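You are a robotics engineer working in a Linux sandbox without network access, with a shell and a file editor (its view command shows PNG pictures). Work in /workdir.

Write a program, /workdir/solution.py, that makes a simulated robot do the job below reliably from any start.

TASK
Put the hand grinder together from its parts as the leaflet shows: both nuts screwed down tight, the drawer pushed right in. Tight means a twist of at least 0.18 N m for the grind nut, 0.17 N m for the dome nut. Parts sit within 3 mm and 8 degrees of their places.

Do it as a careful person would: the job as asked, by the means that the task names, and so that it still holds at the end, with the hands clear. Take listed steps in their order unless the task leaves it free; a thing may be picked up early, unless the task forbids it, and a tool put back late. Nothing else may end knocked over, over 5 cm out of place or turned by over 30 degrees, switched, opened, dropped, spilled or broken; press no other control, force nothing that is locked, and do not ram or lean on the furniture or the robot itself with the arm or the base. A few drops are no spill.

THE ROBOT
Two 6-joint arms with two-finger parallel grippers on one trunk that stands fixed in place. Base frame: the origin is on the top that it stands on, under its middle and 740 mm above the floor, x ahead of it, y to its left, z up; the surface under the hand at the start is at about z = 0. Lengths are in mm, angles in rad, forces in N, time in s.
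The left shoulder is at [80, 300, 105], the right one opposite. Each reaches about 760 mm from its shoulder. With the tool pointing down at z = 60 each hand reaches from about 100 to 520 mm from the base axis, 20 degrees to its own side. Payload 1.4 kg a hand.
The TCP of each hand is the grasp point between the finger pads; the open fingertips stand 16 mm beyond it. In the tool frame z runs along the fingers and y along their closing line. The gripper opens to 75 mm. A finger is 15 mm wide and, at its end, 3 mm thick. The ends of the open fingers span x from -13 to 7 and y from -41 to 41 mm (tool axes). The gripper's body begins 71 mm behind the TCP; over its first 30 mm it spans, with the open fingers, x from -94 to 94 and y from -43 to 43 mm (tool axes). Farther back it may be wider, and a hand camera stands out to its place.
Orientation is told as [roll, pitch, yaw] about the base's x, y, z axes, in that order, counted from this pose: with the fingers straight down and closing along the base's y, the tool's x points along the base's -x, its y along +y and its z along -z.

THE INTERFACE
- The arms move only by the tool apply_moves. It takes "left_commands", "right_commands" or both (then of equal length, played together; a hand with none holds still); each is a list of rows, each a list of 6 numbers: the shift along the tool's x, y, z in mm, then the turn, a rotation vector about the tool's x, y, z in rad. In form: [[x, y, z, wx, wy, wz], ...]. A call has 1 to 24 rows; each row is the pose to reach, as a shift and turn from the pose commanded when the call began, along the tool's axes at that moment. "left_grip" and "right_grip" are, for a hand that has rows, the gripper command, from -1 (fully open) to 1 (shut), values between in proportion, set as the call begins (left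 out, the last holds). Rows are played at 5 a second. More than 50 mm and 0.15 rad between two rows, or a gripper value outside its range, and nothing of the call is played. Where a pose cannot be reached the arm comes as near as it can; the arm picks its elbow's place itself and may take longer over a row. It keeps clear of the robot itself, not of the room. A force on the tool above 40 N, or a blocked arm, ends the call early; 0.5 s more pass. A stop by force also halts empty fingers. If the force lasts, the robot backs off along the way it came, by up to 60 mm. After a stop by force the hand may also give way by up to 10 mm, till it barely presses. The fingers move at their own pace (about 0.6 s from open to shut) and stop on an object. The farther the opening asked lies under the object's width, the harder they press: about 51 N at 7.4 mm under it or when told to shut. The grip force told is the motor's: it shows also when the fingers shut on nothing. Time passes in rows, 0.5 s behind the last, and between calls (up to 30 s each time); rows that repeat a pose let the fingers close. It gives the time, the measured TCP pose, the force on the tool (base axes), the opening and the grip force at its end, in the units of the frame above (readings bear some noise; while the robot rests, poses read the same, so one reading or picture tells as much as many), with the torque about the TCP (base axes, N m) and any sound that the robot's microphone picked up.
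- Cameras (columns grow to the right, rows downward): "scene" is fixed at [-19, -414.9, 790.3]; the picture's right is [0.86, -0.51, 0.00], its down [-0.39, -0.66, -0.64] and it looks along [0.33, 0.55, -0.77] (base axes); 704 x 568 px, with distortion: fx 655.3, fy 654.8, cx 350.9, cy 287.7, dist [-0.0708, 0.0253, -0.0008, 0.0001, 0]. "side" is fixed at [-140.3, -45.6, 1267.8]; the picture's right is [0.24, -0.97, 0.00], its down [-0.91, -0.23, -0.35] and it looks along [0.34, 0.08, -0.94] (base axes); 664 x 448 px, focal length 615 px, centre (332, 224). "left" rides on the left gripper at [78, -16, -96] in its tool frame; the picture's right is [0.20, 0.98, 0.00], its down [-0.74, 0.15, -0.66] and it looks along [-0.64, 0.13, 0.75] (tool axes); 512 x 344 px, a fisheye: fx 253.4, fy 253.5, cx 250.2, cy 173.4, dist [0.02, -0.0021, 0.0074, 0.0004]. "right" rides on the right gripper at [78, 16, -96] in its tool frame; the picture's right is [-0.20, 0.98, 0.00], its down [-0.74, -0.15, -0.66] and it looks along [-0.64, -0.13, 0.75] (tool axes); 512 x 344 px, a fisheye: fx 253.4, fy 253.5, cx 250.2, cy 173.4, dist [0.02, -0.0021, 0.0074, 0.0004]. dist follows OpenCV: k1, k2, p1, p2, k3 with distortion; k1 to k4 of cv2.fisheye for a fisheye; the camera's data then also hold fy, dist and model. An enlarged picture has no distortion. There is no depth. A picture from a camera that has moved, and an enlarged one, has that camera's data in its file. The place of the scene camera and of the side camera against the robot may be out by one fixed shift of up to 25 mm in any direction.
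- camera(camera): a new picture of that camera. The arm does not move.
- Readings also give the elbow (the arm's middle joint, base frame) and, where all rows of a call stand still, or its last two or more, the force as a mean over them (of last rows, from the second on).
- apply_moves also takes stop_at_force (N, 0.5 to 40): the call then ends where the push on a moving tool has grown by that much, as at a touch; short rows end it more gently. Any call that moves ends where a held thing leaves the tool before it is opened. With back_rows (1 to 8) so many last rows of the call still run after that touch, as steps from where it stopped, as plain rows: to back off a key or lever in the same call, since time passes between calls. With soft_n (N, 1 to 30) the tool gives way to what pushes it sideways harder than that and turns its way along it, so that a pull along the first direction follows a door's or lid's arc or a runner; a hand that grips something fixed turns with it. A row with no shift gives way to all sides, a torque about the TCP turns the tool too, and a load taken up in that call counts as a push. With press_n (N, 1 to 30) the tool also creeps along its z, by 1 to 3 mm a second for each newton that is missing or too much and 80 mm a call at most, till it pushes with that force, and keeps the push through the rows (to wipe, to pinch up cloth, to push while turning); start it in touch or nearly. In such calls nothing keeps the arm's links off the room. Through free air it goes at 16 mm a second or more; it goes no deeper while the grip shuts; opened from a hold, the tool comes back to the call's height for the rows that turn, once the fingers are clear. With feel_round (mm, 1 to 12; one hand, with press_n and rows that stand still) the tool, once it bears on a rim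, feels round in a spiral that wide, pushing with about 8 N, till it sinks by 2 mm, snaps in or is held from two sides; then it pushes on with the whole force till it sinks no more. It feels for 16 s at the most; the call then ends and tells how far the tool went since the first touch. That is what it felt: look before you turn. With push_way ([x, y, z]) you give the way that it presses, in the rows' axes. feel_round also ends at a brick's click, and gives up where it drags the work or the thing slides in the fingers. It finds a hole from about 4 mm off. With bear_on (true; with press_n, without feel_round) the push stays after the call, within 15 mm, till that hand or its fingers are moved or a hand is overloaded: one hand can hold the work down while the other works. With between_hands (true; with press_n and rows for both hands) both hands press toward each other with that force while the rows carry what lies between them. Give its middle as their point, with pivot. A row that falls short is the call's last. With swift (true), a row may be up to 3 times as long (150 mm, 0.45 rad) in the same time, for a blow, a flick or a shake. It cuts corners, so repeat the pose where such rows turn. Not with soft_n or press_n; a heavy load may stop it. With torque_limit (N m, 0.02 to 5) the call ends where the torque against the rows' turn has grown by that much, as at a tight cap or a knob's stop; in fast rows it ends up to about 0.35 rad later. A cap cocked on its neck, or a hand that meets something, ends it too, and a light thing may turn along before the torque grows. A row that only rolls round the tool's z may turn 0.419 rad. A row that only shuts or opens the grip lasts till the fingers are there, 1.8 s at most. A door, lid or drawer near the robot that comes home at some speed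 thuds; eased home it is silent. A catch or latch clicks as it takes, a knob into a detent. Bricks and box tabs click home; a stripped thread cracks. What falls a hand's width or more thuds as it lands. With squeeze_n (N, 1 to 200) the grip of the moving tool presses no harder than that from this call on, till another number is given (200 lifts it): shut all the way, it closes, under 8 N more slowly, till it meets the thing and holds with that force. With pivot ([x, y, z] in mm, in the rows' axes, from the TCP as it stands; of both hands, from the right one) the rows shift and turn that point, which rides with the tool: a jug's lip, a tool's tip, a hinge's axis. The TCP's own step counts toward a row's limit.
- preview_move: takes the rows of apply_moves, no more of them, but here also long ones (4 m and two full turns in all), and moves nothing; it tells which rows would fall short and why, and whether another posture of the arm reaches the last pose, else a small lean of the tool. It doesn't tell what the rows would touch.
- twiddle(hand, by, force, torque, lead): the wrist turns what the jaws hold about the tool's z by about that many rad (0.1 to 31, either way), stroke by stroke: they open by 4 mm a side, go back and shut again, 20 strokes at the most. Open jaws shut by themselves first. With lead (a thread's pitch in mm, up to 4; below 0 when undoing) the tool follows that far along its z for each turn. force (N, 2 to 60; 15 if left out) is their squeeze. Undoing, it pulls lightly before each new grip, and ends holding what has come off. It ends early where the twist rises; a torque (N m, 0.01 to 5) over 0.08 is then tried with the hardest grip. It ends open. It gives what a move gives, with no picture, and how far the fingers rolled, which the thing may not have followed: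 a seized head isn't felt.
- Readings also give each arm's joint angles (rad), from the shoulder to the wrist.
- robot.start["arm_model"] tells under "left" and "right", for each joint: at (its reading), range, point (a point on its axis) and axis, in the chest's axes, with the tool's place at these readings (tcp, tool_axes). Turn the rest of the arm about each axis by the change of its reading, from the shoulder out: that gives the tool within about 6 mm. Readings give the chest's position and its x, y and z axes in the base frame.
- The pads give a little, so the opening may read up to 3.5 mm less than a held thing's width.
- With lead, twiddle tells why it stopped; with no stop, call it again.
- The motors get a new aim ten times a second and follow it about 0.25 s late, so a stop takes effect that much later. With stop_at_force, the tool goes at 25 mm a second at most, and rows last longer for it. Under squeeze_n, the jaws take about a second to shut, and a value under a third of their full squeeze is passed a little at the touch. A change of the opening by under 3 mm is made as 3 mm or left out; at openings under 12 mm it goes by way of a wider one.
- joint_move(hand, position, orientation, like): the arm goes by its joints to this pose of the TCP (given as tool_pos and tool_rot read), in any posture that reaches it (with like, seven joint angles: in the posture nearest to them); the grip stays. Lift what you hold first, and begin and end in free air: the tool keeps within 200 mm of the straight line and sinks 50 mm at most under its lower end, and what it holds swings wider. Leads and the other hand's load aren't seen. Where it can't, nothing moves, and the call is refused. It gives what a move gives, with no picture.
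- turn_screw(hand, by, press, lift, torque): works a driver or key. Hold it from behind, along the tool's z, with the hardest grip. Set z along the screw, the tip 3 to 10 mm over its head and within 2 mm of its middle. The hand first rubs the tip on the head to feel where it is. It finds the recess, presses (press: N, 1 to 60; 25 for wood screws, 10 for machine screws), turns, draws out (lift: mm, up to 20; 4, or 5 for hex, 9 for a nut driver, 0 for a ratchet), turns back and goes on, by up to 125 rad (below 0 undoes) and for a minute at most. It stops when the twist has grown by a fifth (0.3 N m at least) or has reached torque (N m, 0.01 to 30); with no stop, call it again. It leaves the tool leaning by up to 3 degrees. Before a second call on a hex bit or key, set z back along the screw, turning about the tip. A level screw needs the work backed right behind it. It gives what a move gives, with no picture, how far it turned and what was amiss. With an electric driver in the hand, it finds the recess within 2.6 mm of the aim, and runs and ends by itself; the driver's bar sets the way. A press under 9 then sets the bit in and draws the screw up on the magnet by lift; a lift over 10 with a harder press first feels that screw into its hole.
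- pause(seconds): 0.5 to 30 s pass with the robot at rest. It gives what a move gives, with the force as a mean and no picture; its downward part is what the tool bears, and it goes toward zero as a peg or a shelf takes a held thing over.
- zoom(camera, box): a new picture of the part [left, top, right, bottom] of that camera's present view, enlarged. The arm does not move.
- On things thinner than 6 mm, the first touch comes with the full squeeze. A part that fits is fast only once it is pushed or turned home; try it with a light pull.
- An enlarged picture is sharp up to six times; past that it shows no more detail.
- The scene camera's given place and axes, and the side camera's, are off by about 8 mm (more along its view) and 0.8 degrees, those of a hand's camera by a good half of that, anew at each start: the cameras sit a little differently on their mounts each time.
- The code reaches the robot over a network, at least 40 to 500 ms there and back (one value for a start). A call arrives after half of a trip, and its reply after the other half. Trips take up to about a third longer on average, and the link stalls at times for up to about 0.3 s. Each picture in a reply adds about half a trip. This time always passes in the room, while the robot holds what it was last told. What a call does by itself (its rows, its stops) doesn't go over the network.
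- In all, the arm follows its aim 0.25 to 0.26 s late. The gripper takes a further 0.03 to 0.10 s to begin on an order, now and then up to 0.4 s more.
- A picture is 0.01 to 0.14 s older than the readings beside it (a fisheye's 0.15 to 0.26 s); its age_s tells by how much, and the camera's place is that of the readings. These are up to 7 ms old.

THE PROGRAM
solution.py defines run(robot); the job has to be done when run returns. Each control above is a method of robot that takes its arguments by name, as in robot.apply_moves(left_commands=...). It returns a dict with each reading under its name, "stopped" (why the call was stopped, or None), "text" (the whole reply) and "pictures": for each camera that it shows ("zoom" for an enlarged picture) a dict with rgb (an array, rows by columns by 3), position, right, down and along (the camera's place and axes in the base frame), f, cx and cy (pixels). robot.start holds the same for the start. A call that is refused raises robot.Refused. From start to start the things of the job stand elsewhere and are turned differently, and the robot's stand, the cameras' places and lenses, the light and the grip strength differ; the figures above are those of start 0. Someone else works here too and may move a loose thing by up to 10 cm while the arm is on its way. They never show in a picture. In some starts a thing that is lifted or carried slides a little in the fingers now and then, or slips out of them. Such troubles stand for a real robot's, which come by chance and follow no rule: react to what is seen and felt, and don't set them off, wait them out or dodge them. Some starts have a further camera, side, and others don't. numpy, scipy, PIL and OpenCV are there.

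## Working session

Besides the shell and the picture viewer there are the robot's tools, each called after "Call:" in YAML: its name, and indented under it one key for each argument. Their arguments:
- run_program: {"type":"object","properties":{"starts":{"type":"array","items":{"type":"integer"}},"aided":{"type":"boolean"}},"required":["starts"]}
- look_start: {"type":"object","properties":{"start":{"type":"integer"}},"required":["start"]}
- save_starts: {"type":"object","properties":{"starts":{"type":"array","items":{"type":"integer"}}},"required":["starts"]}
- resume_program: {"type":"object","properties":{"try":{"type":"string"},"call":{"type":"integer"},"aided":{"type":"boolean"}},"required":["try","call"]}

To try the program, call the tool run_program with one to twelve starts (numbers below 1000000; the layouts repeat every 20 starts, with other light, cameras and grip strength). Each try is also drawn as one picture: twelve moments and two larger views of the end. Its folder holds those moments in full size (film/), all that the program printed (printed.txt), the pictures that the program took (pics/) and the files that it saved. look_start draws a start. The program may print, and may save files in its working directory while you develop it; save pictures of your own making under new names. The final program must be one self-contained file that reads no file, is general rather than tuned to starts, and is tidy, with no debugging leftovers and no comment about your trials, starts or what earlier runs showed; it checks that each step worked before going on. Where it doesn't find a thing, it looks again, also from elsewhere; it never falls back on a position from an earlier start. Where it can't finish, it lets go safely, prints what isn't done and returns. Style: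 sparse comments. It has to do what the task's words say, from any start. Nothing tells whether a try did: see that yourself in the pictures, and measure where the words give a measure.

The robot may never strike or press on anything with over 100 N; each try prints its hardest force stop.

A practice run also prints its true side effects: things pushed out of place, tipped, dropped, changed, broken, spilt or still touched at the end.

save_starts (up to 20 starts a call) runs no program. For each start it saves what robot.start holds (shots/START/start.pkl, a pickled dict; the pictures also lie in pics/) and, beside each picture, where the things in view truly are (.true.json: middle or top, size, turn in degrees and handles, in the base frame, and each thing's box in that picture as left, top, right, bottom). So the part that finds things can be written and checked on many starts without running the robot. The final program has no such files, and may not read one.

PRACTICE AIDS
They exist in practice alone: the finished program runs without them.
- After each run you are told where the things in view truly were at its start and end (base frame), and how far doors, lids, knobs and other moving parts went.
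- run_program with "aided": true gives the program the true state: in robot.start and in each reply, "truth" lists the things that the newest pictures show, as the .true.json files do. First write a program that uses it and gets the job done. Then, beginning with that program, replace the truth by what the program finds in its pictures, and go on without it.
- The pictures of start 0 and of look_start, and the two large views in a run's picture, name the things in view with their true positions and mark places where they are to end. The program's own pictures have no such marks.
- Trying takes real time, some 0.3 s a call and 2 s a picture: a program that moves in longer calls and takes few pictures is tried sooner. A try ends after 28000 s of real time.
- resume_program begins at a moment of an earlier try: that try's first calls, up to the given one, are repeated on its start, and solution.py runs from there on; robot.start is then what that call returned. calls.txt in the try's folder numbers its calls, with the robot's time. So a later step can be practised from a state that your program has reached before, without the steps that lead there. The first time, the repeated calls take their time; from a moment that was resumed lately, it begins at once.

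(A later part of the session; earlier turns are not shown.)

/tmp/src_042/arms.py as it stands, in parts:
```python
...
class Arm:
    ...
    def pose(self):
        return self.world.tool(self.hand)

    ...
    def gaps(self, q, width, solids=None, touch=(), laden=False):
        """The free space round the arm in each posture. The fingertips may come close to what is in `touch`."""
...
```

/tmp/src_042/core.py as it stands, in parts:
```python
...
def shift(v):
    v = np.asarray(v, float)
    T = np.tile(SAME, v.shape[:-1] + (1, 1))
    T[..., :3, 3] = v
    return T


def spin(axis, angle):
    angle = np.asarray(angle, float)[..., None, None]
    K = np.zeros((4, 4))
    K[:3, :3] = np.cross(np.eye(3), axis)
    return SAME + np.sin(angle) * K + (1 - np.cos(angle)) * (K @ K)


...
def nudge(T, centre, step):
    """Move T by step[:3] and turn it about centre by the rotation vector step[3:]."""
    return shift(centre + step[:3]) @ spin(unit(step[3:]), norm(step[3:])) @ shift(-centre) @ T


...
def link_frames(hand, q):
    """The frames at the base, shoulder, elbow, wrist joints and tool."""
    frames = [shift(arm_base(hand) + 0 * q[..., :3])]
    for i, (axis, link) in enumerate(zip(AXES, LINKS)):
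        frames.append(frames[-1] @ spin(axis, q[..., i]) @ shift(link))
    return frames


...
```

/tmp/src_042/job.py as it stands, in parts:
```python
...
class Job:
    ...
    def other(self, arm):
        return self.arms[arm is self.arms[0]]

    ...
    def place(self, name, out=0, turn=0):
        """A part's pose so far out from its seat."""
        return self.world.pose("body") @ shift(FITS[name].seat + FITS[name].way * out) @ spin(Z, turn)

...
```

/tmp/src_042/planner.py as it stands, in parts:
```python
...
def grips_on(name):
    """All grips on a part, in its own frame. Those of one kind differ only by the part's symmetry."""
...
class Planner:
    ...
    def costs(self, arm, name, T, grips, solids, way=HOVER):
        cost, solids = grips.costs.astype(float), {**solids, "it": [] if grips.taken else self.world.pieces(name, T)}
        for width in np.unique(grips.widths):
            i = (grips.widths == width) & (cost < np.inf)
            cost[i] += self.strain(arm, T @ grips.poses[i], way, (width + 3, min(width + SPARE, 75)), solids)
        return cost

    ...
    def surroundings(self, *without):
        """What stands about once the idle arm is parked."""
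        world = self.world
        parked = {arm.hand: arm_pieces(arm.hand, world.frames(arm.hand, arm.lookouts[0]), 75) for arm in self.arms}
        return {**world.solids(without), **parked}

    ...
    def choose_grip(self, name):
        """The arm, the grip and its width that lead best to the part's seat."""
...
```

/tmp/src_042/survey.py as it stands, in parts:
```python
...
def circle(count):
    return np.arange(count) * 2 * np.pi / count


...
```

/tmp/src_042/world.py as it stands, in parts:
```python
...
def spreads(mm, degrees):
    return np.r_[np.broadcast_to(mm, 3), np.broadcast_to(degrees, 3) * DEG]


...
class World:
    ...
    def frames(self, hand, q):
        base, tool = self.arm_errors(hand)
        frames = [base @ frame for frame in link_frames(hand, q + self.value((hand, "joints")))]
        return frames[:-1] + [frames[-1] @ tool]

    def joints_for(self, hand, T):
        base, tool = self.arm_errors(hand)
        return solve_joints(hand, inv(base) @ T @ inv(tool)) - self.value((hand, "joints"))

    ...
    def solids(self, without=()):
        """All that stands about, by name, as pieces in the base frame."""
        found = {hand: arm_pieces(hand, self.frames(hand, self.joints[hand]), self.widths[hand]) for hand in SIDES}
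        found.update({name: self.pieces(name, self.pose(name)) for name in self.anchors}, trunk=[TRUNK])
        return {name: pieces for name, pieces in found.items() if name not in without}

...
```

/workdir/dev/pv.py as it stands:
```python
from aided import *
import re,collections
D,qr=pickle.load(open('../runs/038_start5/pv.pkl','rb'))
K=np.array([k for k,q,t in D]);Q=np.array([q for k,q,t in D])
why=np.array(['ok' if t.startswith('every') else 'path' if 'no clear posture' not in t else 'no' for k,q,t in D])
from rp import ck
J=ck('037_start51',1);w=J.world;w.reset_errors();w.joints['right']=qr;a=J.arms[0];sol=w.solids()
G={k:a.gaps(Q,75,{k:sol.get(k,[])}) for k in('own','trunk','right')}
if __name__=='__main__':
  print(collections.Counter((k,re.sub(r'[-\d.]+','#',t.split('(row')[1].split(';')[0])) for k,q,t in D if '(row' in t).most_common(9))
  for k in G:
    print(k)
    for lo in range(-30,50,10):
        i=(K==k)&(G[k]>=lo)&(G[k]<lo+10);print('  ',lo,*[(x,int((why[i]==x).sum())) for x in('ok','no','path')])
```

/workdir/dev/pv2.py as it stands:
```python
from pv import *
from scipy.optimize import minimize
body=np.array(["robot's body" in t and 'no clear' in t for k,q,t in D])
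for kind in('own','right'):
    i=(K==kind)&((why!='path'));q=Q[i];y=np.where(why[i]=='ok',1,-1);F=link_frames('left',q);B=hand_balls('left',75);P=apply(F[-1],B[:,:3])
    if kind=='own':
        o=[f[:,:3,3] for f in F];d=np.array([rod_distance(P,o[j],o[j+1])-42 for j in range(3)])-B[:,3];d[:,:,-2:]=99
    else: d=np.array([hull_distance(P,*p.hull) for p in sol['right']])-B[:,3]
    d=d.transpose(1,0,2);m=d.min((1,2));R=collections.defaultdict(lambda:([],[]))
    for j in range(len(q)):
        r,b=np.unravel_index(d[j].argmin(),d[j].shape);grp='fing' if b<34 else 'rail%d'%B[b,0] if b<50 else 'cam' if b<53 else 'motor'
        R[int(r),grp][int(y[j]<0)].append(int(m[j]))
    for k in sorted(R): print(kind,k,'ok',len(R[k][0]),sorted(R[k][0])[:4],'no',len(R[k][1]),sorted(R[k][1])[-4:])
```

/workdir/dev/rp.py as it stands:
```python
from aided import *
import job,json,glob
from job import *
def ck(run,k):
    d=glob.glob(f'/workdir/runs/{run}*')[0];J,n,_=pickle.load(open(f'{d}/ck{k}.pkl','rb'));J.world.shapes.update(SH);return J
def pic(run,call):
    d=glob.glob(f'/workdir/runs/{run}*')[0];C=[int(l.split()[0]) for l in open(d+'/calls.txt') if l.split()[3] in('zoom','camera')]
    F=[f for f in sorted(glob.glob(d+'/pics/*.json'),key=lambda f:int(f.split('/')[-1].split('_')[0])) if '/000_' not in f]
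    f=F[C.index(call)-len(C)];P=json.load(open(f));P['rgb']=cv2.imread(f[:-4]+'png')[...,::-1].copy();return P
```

View /workdir/pics/m.png

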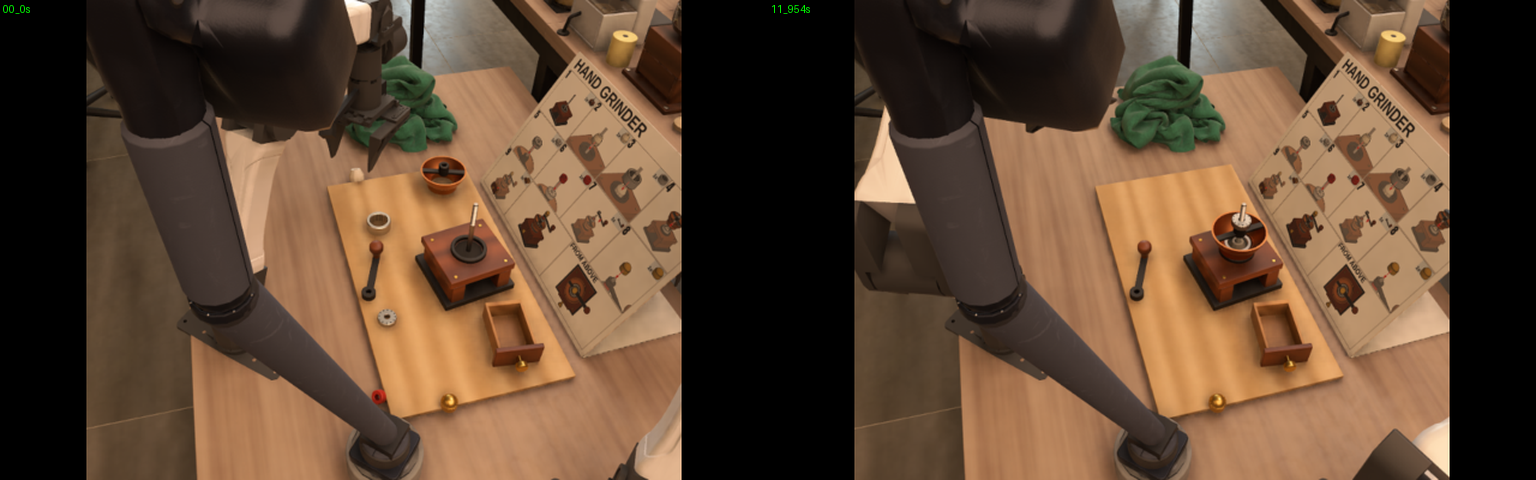

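```bash
cd /workdir/dev && cat > t11.py <<'E'
from rp import *
np.set_printoptions(precision=2,suppress=True,linewidth=170)
J=ck('042_start89',6);w=J.world;P=J.planner;n='lock ring';T=w.pose(n)
g=grips_on(n);s=P.surroundings(n)
lab=[(p[2],d,int(t)) for p,d,t in itertools.product(FITS[n].contacts,(3,6),np.arange(-180,180,10))]+['face']
for skew in (.2,.4,.6):
  R=[];t0=time.time()
  for k,axis in enumerate([*spin(Z,circle(8))[:,:3,0],Z,-Z]):
    sk=nudge(SAME,w.shapes[n].middle,np.r_[0,0,0,skew*axis@T[:3,:3]])@g.poses
    for a in J.arms:
      c=P.costs(a,n,T,g._replace(poses=sk),s)
      R+=[(c[i],k,a.hand,lab[i//24],T@sk[i]) for i in np.flatnonzero(c<99) if lab[i//24][:2]!=(10,3)]
  print(skew,len(R),time.time()-t0)
  for c,k,h,l,G in sorted(R,key=first)[:5]: print('   ',round(c,2),k,h,l,'z',G[:3,2],'y',G[:3,1],'true skew',round(G[:3,1]@T[:3,2],2),w.joints_for(h,G))
E
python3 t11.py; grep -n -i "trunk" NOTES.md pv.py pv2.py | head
```

```text
0.2 18 5.471274137496948
    1.69 9 left (7, 3, -50) z [-0.11 -0.32 -0.94] y [ 0.23  0.91 -0.34] true skew -0.14 [-1.23 -0.21  2.48  0.56  0.21 -1.04]
    1.75 4 left (7, 3, -50) z [-0.02 -0.34 -0.94] y [ 0.21  0.92 -0.33] true skew -0.13 [-1.29 -0.28  2.52  0.54  0.1  -1.12]
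    1.82 9 left (7, 3, -40) z [ 0.06 -0.36 -0.93] y [ 0.23  0.91 -0.34] true skew -0.14 [-1.36 -0.33  2.55  0.51  0.01 -1.17]
    1.92 4 left (7, 3, -60) z [-0.19 -0.29 -0.94] y [ 0.21  0.92 -0.33] true skew -0.13 [-1.18 -0.15  2.44  0.6   0.29 -0.99]
    1.94 3 left (7, 3, -50) z [-0.15 -0.28 -0.95] y [ 0.18  0.94 -0.3 ] true skew -0.09 [-1.2  -0.16  2.44  0.61  0.24 -1.05]
0.4 43 5.44624137878418
    1.55 4 left (7, 3, -60) z [-0.12 -0.28 -0.95] y [ 0.37  0.88 -0.3 ] true skew -0.24 [-1.25 -0.16  2.42  0.6   0.2  -0.9 ]
    1.6 3 left (7, 3, -40) z [-0.07 -0.29 -0.95] y [ 0.34  0.89 -0.3 ] true skew -0.21 [-1.27 -0.2   2.44  0.59  0.16 -0.96]
    1.67 9 left (7, 3, -50) z [-0.17 -0.29 -0.94] y [ 0.4   0.85 -0.34] true skew -0.29 [-1.21 -0.14  2.42  0.6   0.26 -0.83]
    1.68 1 left (7, 3, 60) z [-0.37 -0.49 -0.79] y [ 0.44 -0.84  0.31] true skew -0.34 [-1.34 -0.43  2.65  0.43  0.5   1.27]
    1.71 3 left (7, 3, -50) z [-0.24 -0.23 -0.94] y [ 0.34  0.89 -0.3 ] true skew -0.21 [-1.18 -0.05  2.35  0.68  0.31 -0.84]
0.6 39 5.126090049743652
    1.32 2 right (7, 6, 60) z [-0.66  0.11 -0.75] y [-0.34 -0.93  0.16] true skew 0.12 [ 1.3   0.44  1.76  0.98 -0.75 -1.43]
    1.53 3 left (7, 3, -40) z [-0.14 -0.28 -0.95] y [ 0.49  0.81 -0.31] true skew -0.35 [-1.25 -0.14  2.4   0.61  0.22 -0.76]
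    1.63 2 left (7, 3, 40) z [-0.37 -0.49 -0.79] y [ 0.4  -0.85  0.34] true skew -0.3 [-1.34 -0.44  2.66  0.43  0.5   1.32]
    1.69 1 left (10, 6, 60) z [-0.35 -0.56 -0.75] y [ 0.66 -0.72  0.22] true skew -0.53 [-1.33 -0.46  2.69  0.33  0.5   0.98]
    1.69 4 left (7, 3, -70) z [-0.17 -0.19 -0.97] y [ 0.5   0.83 -0.25] true skew -0.32 [-1.25 -0.04  2.31  0.7   0.22 -0.74]
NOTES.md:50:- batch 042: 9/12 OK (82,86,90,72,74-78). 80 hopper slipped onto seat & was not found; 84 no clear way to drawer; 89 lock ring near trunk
pv.py:8:G={k:a.gaps(Q,75,{k:sol.get(k,[])}) for k in('own','trunk','right')}
```

```bash
cd /workdir/dev && cat > t12.py <<'E'
from rp import *
np.set_printoptions(precision=2,suppress=True,linewidth=170)
def state():
  J=ck('042_start84',11);w=J.world;P=J.planner;n='drawer';arm,G,wd=P.choose_grip(n);T=w.pose(n);o=J.other(arm);w.joints[o.hand]=o.lookouts[0]
  w.joints[arm.hand]=w.joints_for(arm.hand,shift(HOVER)@T@G);w.widths[arm.hand]=wd-1;w.put(n,shift(HOVER)@T,spreads(1,1),arm.hand);arm.command=link_frames(arm.hand,w.joints[arm.hand])[-1]
  return J,arm,w.joints_for(arm.hand,shift(1.5*Z)@J.place(n,108)@G),wd
if __name__=='__main__':
  J,arm,q,wd=state();w=J.world;Q=np.array([w.joints[arm.hand],q]);print(Q);sol=w.solids(['drawer'])
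  for k in sol: print(k,arm.gaps(np.linspace(*Q,12),wd,{k:sol[k]},laden=True).round())
  print(w.frames(arm.hand,np.linspace(*Q,12))[-1][:,:3,3].T.round())
E
python3 t12.py
```

```text
grip drawer left 2.15 1.16 2.15 phi 40.0 tilt 39.99 58.2
[[-1.08  0.73  1.04  0.95 -0.54 -0.79]
 [-1.25 -0.12  2.25  0.69 -0.61 -0.98]]
left [53. 57. 60. 61. 61. 60. 58. 54. 48. 41. 33. 24.]
right [12. 20. 32. 47. 61. 60. 58. 54. 48. 41. 33. 24.]
board [43. 47. 50. 51. 51. 50. 48. 44. 38. 31. 23. 14.]
leaflet [53. 57. 60. 61. 61. 60. 58. 54. 48. 41. 33. 24.]
body [ 53.  57.  51.  39.  29.  19.   3.  -7. -12.  -6.   4.  14.]
hopper [53. 57. 53. 47. 39. 32. 18.  6. -2.  4. 18. 24.]
crank [  2.  -3. -11. -14.  -1.  19.  32.  44.  48.  41.  33.  24.]
dome nut [53. 57. 60. 61. 54. 47. 45. 47. 48. 41. 33. 24.]
cone burr [53. 57. 60. 61. 61. 60. 46. 35. 27. 30. 33. 24.]
grind nut [53. 57. 60. 61. 58. 50. 47. 49. 48. 41. 33. 24.]
lock ring [53. 57. 60. 61. 60. 53. 50. 52. 48. 41. 33. 24.]
ring burr [53. 57. 60. 61. 61. 54. 39. 27. 20. 23. 33. 24.]
trunk [53. 57. 60. 61. 60. 57. 54. 46. 30. 16.  8.  6.]
[[ 352.  338.  324.  310.  295.  281.  268.  254.  241.  229.  217.  206.]
 [-133. -123. -111.  -97.  -82.  -66.  -49.  -31.  -12.    8.   28.   49.]
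 [  89.   93.   96.   97.   97.   96.   94.   90.   84.   78.   69.   60.]]
```

```bash
cd /workdir && wc -l src/*.py && cat src/core.py src/arms.py
```

```text
  177 src/arms.py
  138 src/core.py
  451 src/job.py
  227 src/planner.py
  179 src/shapes.py
  272 src/survey.py
  158 src/vision.py
  267 src/world.py
 1869 total
import collections
import contextlib
import copy
import itertools
import cv2
import numpy as np
from scipy.spatial.transform import Rotation

# ---------------------------------------------------------------- geometry

X, Y, Z = np.eye(3)
SAME = np.eye(4)
DOWN = np.diag([-1., 1, -1, 1])


def first(pair):
    return pair[0]


def norm(v):
    return np.linalg.norm(v, axis=-1)


def unit(v):
    return v / (norm(v)[..., None] + 1e-12)


def wrap(angle, period=2 * np.pi):
    return (angle + period / 2) % period - period / 2


def shift(v):
    v = np.asarray(v, float)
    T = np.tile(SAME, v.shape[:-1] + (1, 1))
    T[..., :3, 3] = v
    return T


def spin(axis, angle):
    angle = np.asarray(angle, float)[..., None, None]
    K = np.zeros((4, 4))
    K[:3, :3] = np.cross(np.eye(3), axis)
    return SAME + np.sin(angle) * K + (1 - np.cos(angle)) * (K @ K)


def inv(T):
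    back = np.tile(SAME, T.shape[:-2] + (1, 1))
    back[..., :3, :3] = np.swapaxes(T[..., :3, :3], -1, -2)
    back[..., :3, 3:] = -back[..., :3, :3] @ T[..., :3, 3:]
    return back


def apply(T, points):
    """Points through one pose, or an (n, 3) array of them through a stack of poses."""
    origin = T[:3, 3] if T.ndim == 2 else T[..., None, :3, 3]
    return np.asarray(points, float) @ np.swapaxes(T[..., :3, :3], -1, -2) + origin


def nudge(T, centre, step):
    """Move T by step[:3] and turn it about centre by the rotation vector step[3:]."""
    return shift(centre + step[:3]) @ spin(unit(step[3:]), norm(step[3:])) @ shift(-centre) @ T


def step_between(A, B, point=np.zeros(3)):
    """The nudge that takes A to B, about a point given in their own frame."""
    return np.r_[apply(B, point) - apply(A, point), Rotation.from_matrix(B[:3, :3] @ A[:3, :3].T).as_rotvec()]


def heading(v):
    return np.arctan2(v[..., 1], v[..., 0])


def slant(v):
    return np.arccos(np.clip(v[..., 2], -1, 1))


def pointing(yaw, tilt):
    """A tool whose fingers lean by tilt towards yaw, the camera trailing."""
    return spin(Z, yaw) @ spin(Y, -np.asarray(tilt)) @ DOWN


# ---------------------------------------------------------------- kinematics

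SIDES = {"left": 1, "right": -1}
LOWEST = np.array([-2.5, -1.535, .48, -1.535, -1.535, -2.059])
HIGHEST = np.array([2.5, 2.059, 3.054, 1.535, 1.535, 2.059])
AXES = (Z, Y, Y, Y, X, Z)
LINKS = np.array([(20, 0, 105), (0, 0, 264), (-60, 0, 245), (0, 0, 74.06), (0, 0, 0), (44, 0, 166.3)])


def arm_base(hand):
    return np.array([60., 300 * SIDES[hand], 0])


def link_frames(hand, q):
    """The frames at the base, shoulder, elbow, wrist joints and tool."""
    frames = [shift(arm_base(hand) + 0 * q[..., :3])]
    for i, (axis, link) in enumerate(zip(AXES, LINKS)):
        frames.append(frames[-1] @ spin(axis, q[..., i]) @ shift(link))
    return frames


def solve_joints(hand, T):
    """Joint angles for tool poses; nan where out of reach."""
    wrist = T[..., :3, 3] - T[..., :3, :3] @ LINKS[5] - arm_base(hand)
    swing = heading(wrist)
    M = spin(Z, -swing) @ T
    pitch = np.arctan2(M[..., 0, 2], M[..., 2, 2]) % (2 * np.pi)
    out = norm(wrist[..., :2]) - LINKS[0, 0] - LINKS[3, 2] * np.sin(pitch)
    high = wrist[..., 2] - LINKS[0, 2] - LINKS[3, 2] * np.cos(pitch)
    upper, fore = norm(LINKS[1:3])
    cosine = (out**2 + high**2 - upper**2 - fore**2) / (2 * upper * fore)
    bend = np.arccos(np.where(np.abs(cosine) < .985, cosine, np.nan))
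    shoulder = np.arctan2(out, high) - np.arctan2(fore * np.sin(bend), upper + fore * np.cos(bend))
    elbow = bend + np.arctan2(-LINKS[2, 0], LINKS[2, 2])
    lean, roll = np.arcsin(np.clip(-M[..., 1, 2], -1, 1)), np.arctan2(M[..., 1, 0], M[..., 1, 1])
    return np.stack([swing, shoulder, elbow, pitch - shoulder - elbow, lean, roll], -1)


def joint_room(q):
    return np.nan_to_num(np.minimum(q - LOWEST, HIGHEST - q).min(-1), nan=-9)


def read_tool(reply, hand):
    roll, pitch, yaw = reply[hand + "_tool_rot"]
    return shift(reply[hand + "_tool_pos"]) @ spin(Z, yaw) @ spin(Y, pitch) @ spin(X, roll) @ DOWN


def say(*items):
    print(*(np.round(x, 2) if isinstance(x, (float, np.floating, np.ndarray)) else x for x in items), flush=True)


TRACES = []


def trace(*items):
    for hook in TRACES:
        hook(*items)
from world import *

# ---------------------------------------------------------------- moving an arm

LOOKOUTS = np.array([(.45, -.6, 1.7, 1.35, .85, -1.8), (-.63, -.27, 1.66, 1.45, -.2, 1.75),
                     (-.39, -.95, 2.06, 1.43, -.58, 1.64), (-.12, -.56, 1.62, 1.43, .72, -1.84)])
STIFFNESS = np.array([80, 80, 80, 6.7, 6.7, 6.7])  # N m per rad
TIPS = 10


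class Arm:
    def __init__(self, world, hand):
        self.world, self.hand, self.setbacks = world, hand, 0
        self.lookouts = LOOKOUTS * [SIDES[hand], 1, 1, 1, SIDES[hand], SIDES[hand]]
        self.take_command()

    @property
    def pose(self):
        return self.world.tool(self.hand)

    @property
    def width(self):
        return self.world.widths[self.hand]

    @property
    def load(self):
        return next((name for name in self.world.anchors if self.world.holders[name] == self.hand), None)

    def take_command(self):
        """Rows count from the commanded pose, so make that pose known."""
        self.command = read_tool(self.world.reply, self.hand)
        angles = Rotation.from_matrix((self.command @ DOWN)[:3, :3]).as_euler("xyz")
        with contextlib.suppress(self.world.robot.Refused):
            self.world.note(self.world.robot.joint_move(hand=self.hand, position=self.command[:3, 3].tolist(), orientation=angles.tolist()))

    def aim(self):
        return self.world.frames(self.hand, solve_joints(self.hand, self.command))[-1]

    def bearing(self, tools, force):
        """The postures to ask for, so that the soft joints reach these poses while the pads exert a force."""
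        q = self.world.joints_for(self.hand, tools)
        *frames, tool = link_frames(self.hand, q)
        pads = apply(tool, [(2, 0, 13)])[:, 0]
        levers = [np.cross(frame[:, :3, :3] @ axis, pads - frame[:, :3, 3]) for frame, axis in zip(frames, AXES)]
        return q + (levers @ force).T / 1000 / STIFFNESS

    def play(self, joints, opening=None, **options):
        """Run through postures, one a row. False if that was cut short."""
        if np.isnan(joints).any():
            raise Trouble(f"the {self.hand} arm cannot reach")
        poses = link_frames(self.hand, np.clip(joints, LOWEST + .005, HIGHEST - .005))[-1]
        if opening is not None:
            options[self.hand + "_grip"] = float(np.clip(1 - opening / 37.5, -1, 1))
        for i in range(0, len(poses), 24):
            options[self.hand + "_commands"] = [step_between(SAME, inv(self.command) @ T).tolist() for T in poses[i:i + 24]]
            reply = self.world.robot.apply_moves(**options)
            self.world.note(reply)
            self.command = poses[i:i + 24][-1]
            if reply["stopped"] or "out of reach" in reply["text"]:
                say("stopped:", reply["stopped"] or reply["text"].split("out of reach")[1][:200])
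            if "commanded pose is now the measured" in reply["text"]:
                self.command = read_tool(reply, self.hand)
                return False
            if reply["stopped"] or "out of reach" in reply["text"]:
                self.take_command()
                self.setbacks += 1
                raise Trouble(f"the {self.hand} arm fell short")
        return True

    def follow(self, joints, pace=40, hold=0, wait=0, swing=.125, **options):
        """Run along a finely sampled path, by pace mm and swing rad a row at most, with still rows before and after."""
        joints = np.vstack([solve_joints(self.hand, self.command), joints])
        T = link_frames(self.hand, joints)[-1]
        turn = np.arccos(np.clip(((T[1:, :3, :3] * T[:-1, :3, :3]).sum((1, 2)) - 1) / 2, -1, 1))
        rows = np.r_[0, np.cumsum(np.maximum(norm(np.diff(T[:, :3, 3], axis=0)) / pace, turn / swing) + 1e-9)]
        if np.isnan(rows).any():
            raise Trouble(f"the {self.hand} arm cannot reach")
        marks = np.r_[[0] * wait, np.linspace(0, rows[-1], int(rows[-1]) + 2)[1:], [rows[-1]] * hold]
        return self.play(np.array([np.interp(marks, rows, column) for column in joints.T]).T, **options)

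    def glide(self, T, pace=15, **options):
        """Go straight to a pose."""
        start = self.aim()
        step = step_between(start, T)
        line = np.array([nudge(start, start[:3, 3], step * t) for t in np.linspace(0, 1, 9)[1:]])
        return self.follow(self.world.joints_for(self.hand, line), pace, **options)

    def move(self, by, **options):
        return self.glide(shift(by) @ self.aim(), **options)

    def grip(self, opening, rows=4, **options):
        return self.follow(solve_joints(self.hand, self.command), hold=rows, opening=opening, **options)

    def settle(self, T, within=(.8, .8, 1), tries=5):
        """Work the tool onto a pose against the joints' friction."""
        for _ in range(tries):
            miss, aim = step_between(self.pose, T), self.aim()
            if (np.abs(miss[:3]) < within).all() and norm(miss[3:]) < DEG:
                return True
            lead = step_between(T, aim) + .7 * miss
            self.glide(nudge(T, T[:3, 3], np.clip(lead, -spreads(9, 3), spreads(9, 3))), pace=3, hold=1)
        return False

    def gaps(self, q, width, solids=None, touch=(), laden=False):
        """The free space round the arm in each posture. The fingertips may come close to what is in `touch`."""
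        world, balls = self.world, hand_balls(self.hand, width)
        balls[:, 3] += .05 * np.clip(8 - balls[:, 2], 0, 100)
        frames = world.frames(self.hand, q)
        foot, shoulder, elbow, wrist = (frame[:, :3, 3] for frame in frames[:4])
        points = apply(frames[-1], balls[:-2, :3])
        own = np.min([rod_distance(points, *rod) for rod in ((foot, shoulder), (shoulder, elbow), (elbow, wrist))], 0)
        gaps = (own - balls[:-2, 3] - 46).min(1)
        if laden and self.load:
            outline = apply(inv(self.pose) @ world.pose(self.load), world.shapes[self.load].start)
            outline = outline[np.unique(np.floor(outline / 12), axis=0, return_index=True)[1]]
            balls = np.vstack([balls, np.c_[outline, np.full(len(outline), 2)]])
        forearm = elbow[:, None] + (wrist - elbow)[:, None] * np.linspace(0, 1, 5)[:, None]
        points, radii = np.hstack([apply(frames[-1], balls[:, :3]), forearm]), np.r_[balls[:, 3], [55] * 5]
        near = np.where(np.arange(len(radii)) < TIPS, 8, 1)
        gaps = np.minimum(gaps, ((points[..., 2] - radii) * (near if touch else 1)).min(1))
        for name, pieces in (solids or world.solids([self.load])).items():
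            for piece in pieces * (name != self.hand):
                close = hull_distance(frames[-1][:, :3, 3], *piece.hull) < (600 if name in (*SIDES, "trunk") else 230)
                berth = (name in SIDES) * (32 * (piece.hull[0][2, 3] > 260) + 4 * min(self.setbacks, 4))
                free = (hull_distance(points[close], *piece.hull) - radii - berth) * (near if name in touch else 1)
                gaps[close] = np.minimum(gaps[close], free.min(1, initial=999))
        return gaps

    def route(self, goal, width):
        """A clear path in joint space, as short as random detours find it."""
        start = solve_joints(self.hand, self.command)
        ends = self.gaps(np.array([start, goal]), width, laden=True)
        rng = np.random.default_rng(0)
        detours = [[], [self.lookouts[0]]]
        for _ in range(150):
            rise = rng.normal(0, [.2, .3, .25, .25, .2, .3]) * rng.uniform(.2, 1.3) - [0, .15, 0, 0, 0, 0]
            detours += [[start + (goal - start) * rng.uniform() + rise], [start + rise, goal + rise]]
        paths = [np.array([start, *np.clip(np.reshape(vias, (-1, 6)), LOWEST + .04, HIGHEST - .04), goal]) for vias in detours]
        legs = [norm(np.diff(path, axis=0) * [350, 400, 400, 220, 170, 100]) for path in paths]
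        for i in np.argsort([leg.sum() + 20 * len(leg) for leg in legs]):
            done = np.r_[0, np.cumsum(legs[i])]
            marks = np.linspace(0, done[-1], int(done[-1] / 12) + 2)
            q = np.array([np.interp(marks, done, column) for column in paths[i].T]).T
            need = np.minimum(np.minimum(ends[0] - 2 + .08 * marks, ends[1] - 2 + .08 * marks[::-1]), 22)
            if not np.isnan(solve_joints(self.hand, link_frames(self.hand, q)[-1])).any():
                if all((self.gaps(q[k], width, laden=True) > need[k]).all() for k in (slice(2, None, 5), slice(None))):
                    return q
        raise Trouble(f"no clear way for the {self.hand} arm")

    def travel(self, goal, opening=None):
        """Go to a pose or a posture round whatever is in the way."""
        q = goal if goal.ndim == 1 else self.world.joints_for(self.hand, goal)
        if joint_room(q) < 0:
            raise Trouble(f"the {self.hand} arm cannot reach")
        if norm(q - self.world.joints[self.hand]) > .03 or opening is not None:
            path = self.route(q, max(self.width, opening or 0))
            if not self.follow(path, 30 if self.load else 42, hold=1, opening=opening):
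                raise Trouble(f"the {self.hand} arm was stopped on its way")

    def park(self, lookout=0):
        self.travel(self.lookouts[lookout], None if self.load or self.width > 72 else 75)

    def withdraw(self):
        """Go a short way straight to where there is most room."""
        ways = np.array([80 * spin(Z, a)[:3, 0] + Z * rise for a in np.arange(12) * np.pi / 6 for rise in (10, 40)])
        line = shift(ways[:, None] * np.linspace(.2, 1, 5)[:, None]) @ self.aim()
        q = self.world.joints_for(self.hand, line.reshape(-1, 4, 4))
        gaps = np.where(joint_room(q) > 0, self.gaps(np.nan_to_num(q), self.width), -999).reshape(-1, 5)
        if gaps[:, 0].max() < 60:
            self.move(ways[gaps.sum(1).argmax()])

    def rise(self):
        """Go straight up till there is room."""
        q = self.world.joints_for(self.hand, shift(Z * np.arange(0, 140, 10)[:, None]) @ self.aim())
        q = q[np.cumprod(joint_room(q) > .02) > 0]
        if len(q):
            self.move(Z * 10 * np.minimum(self.gaps(q, self.width, laden=True), 20).argmax())
```

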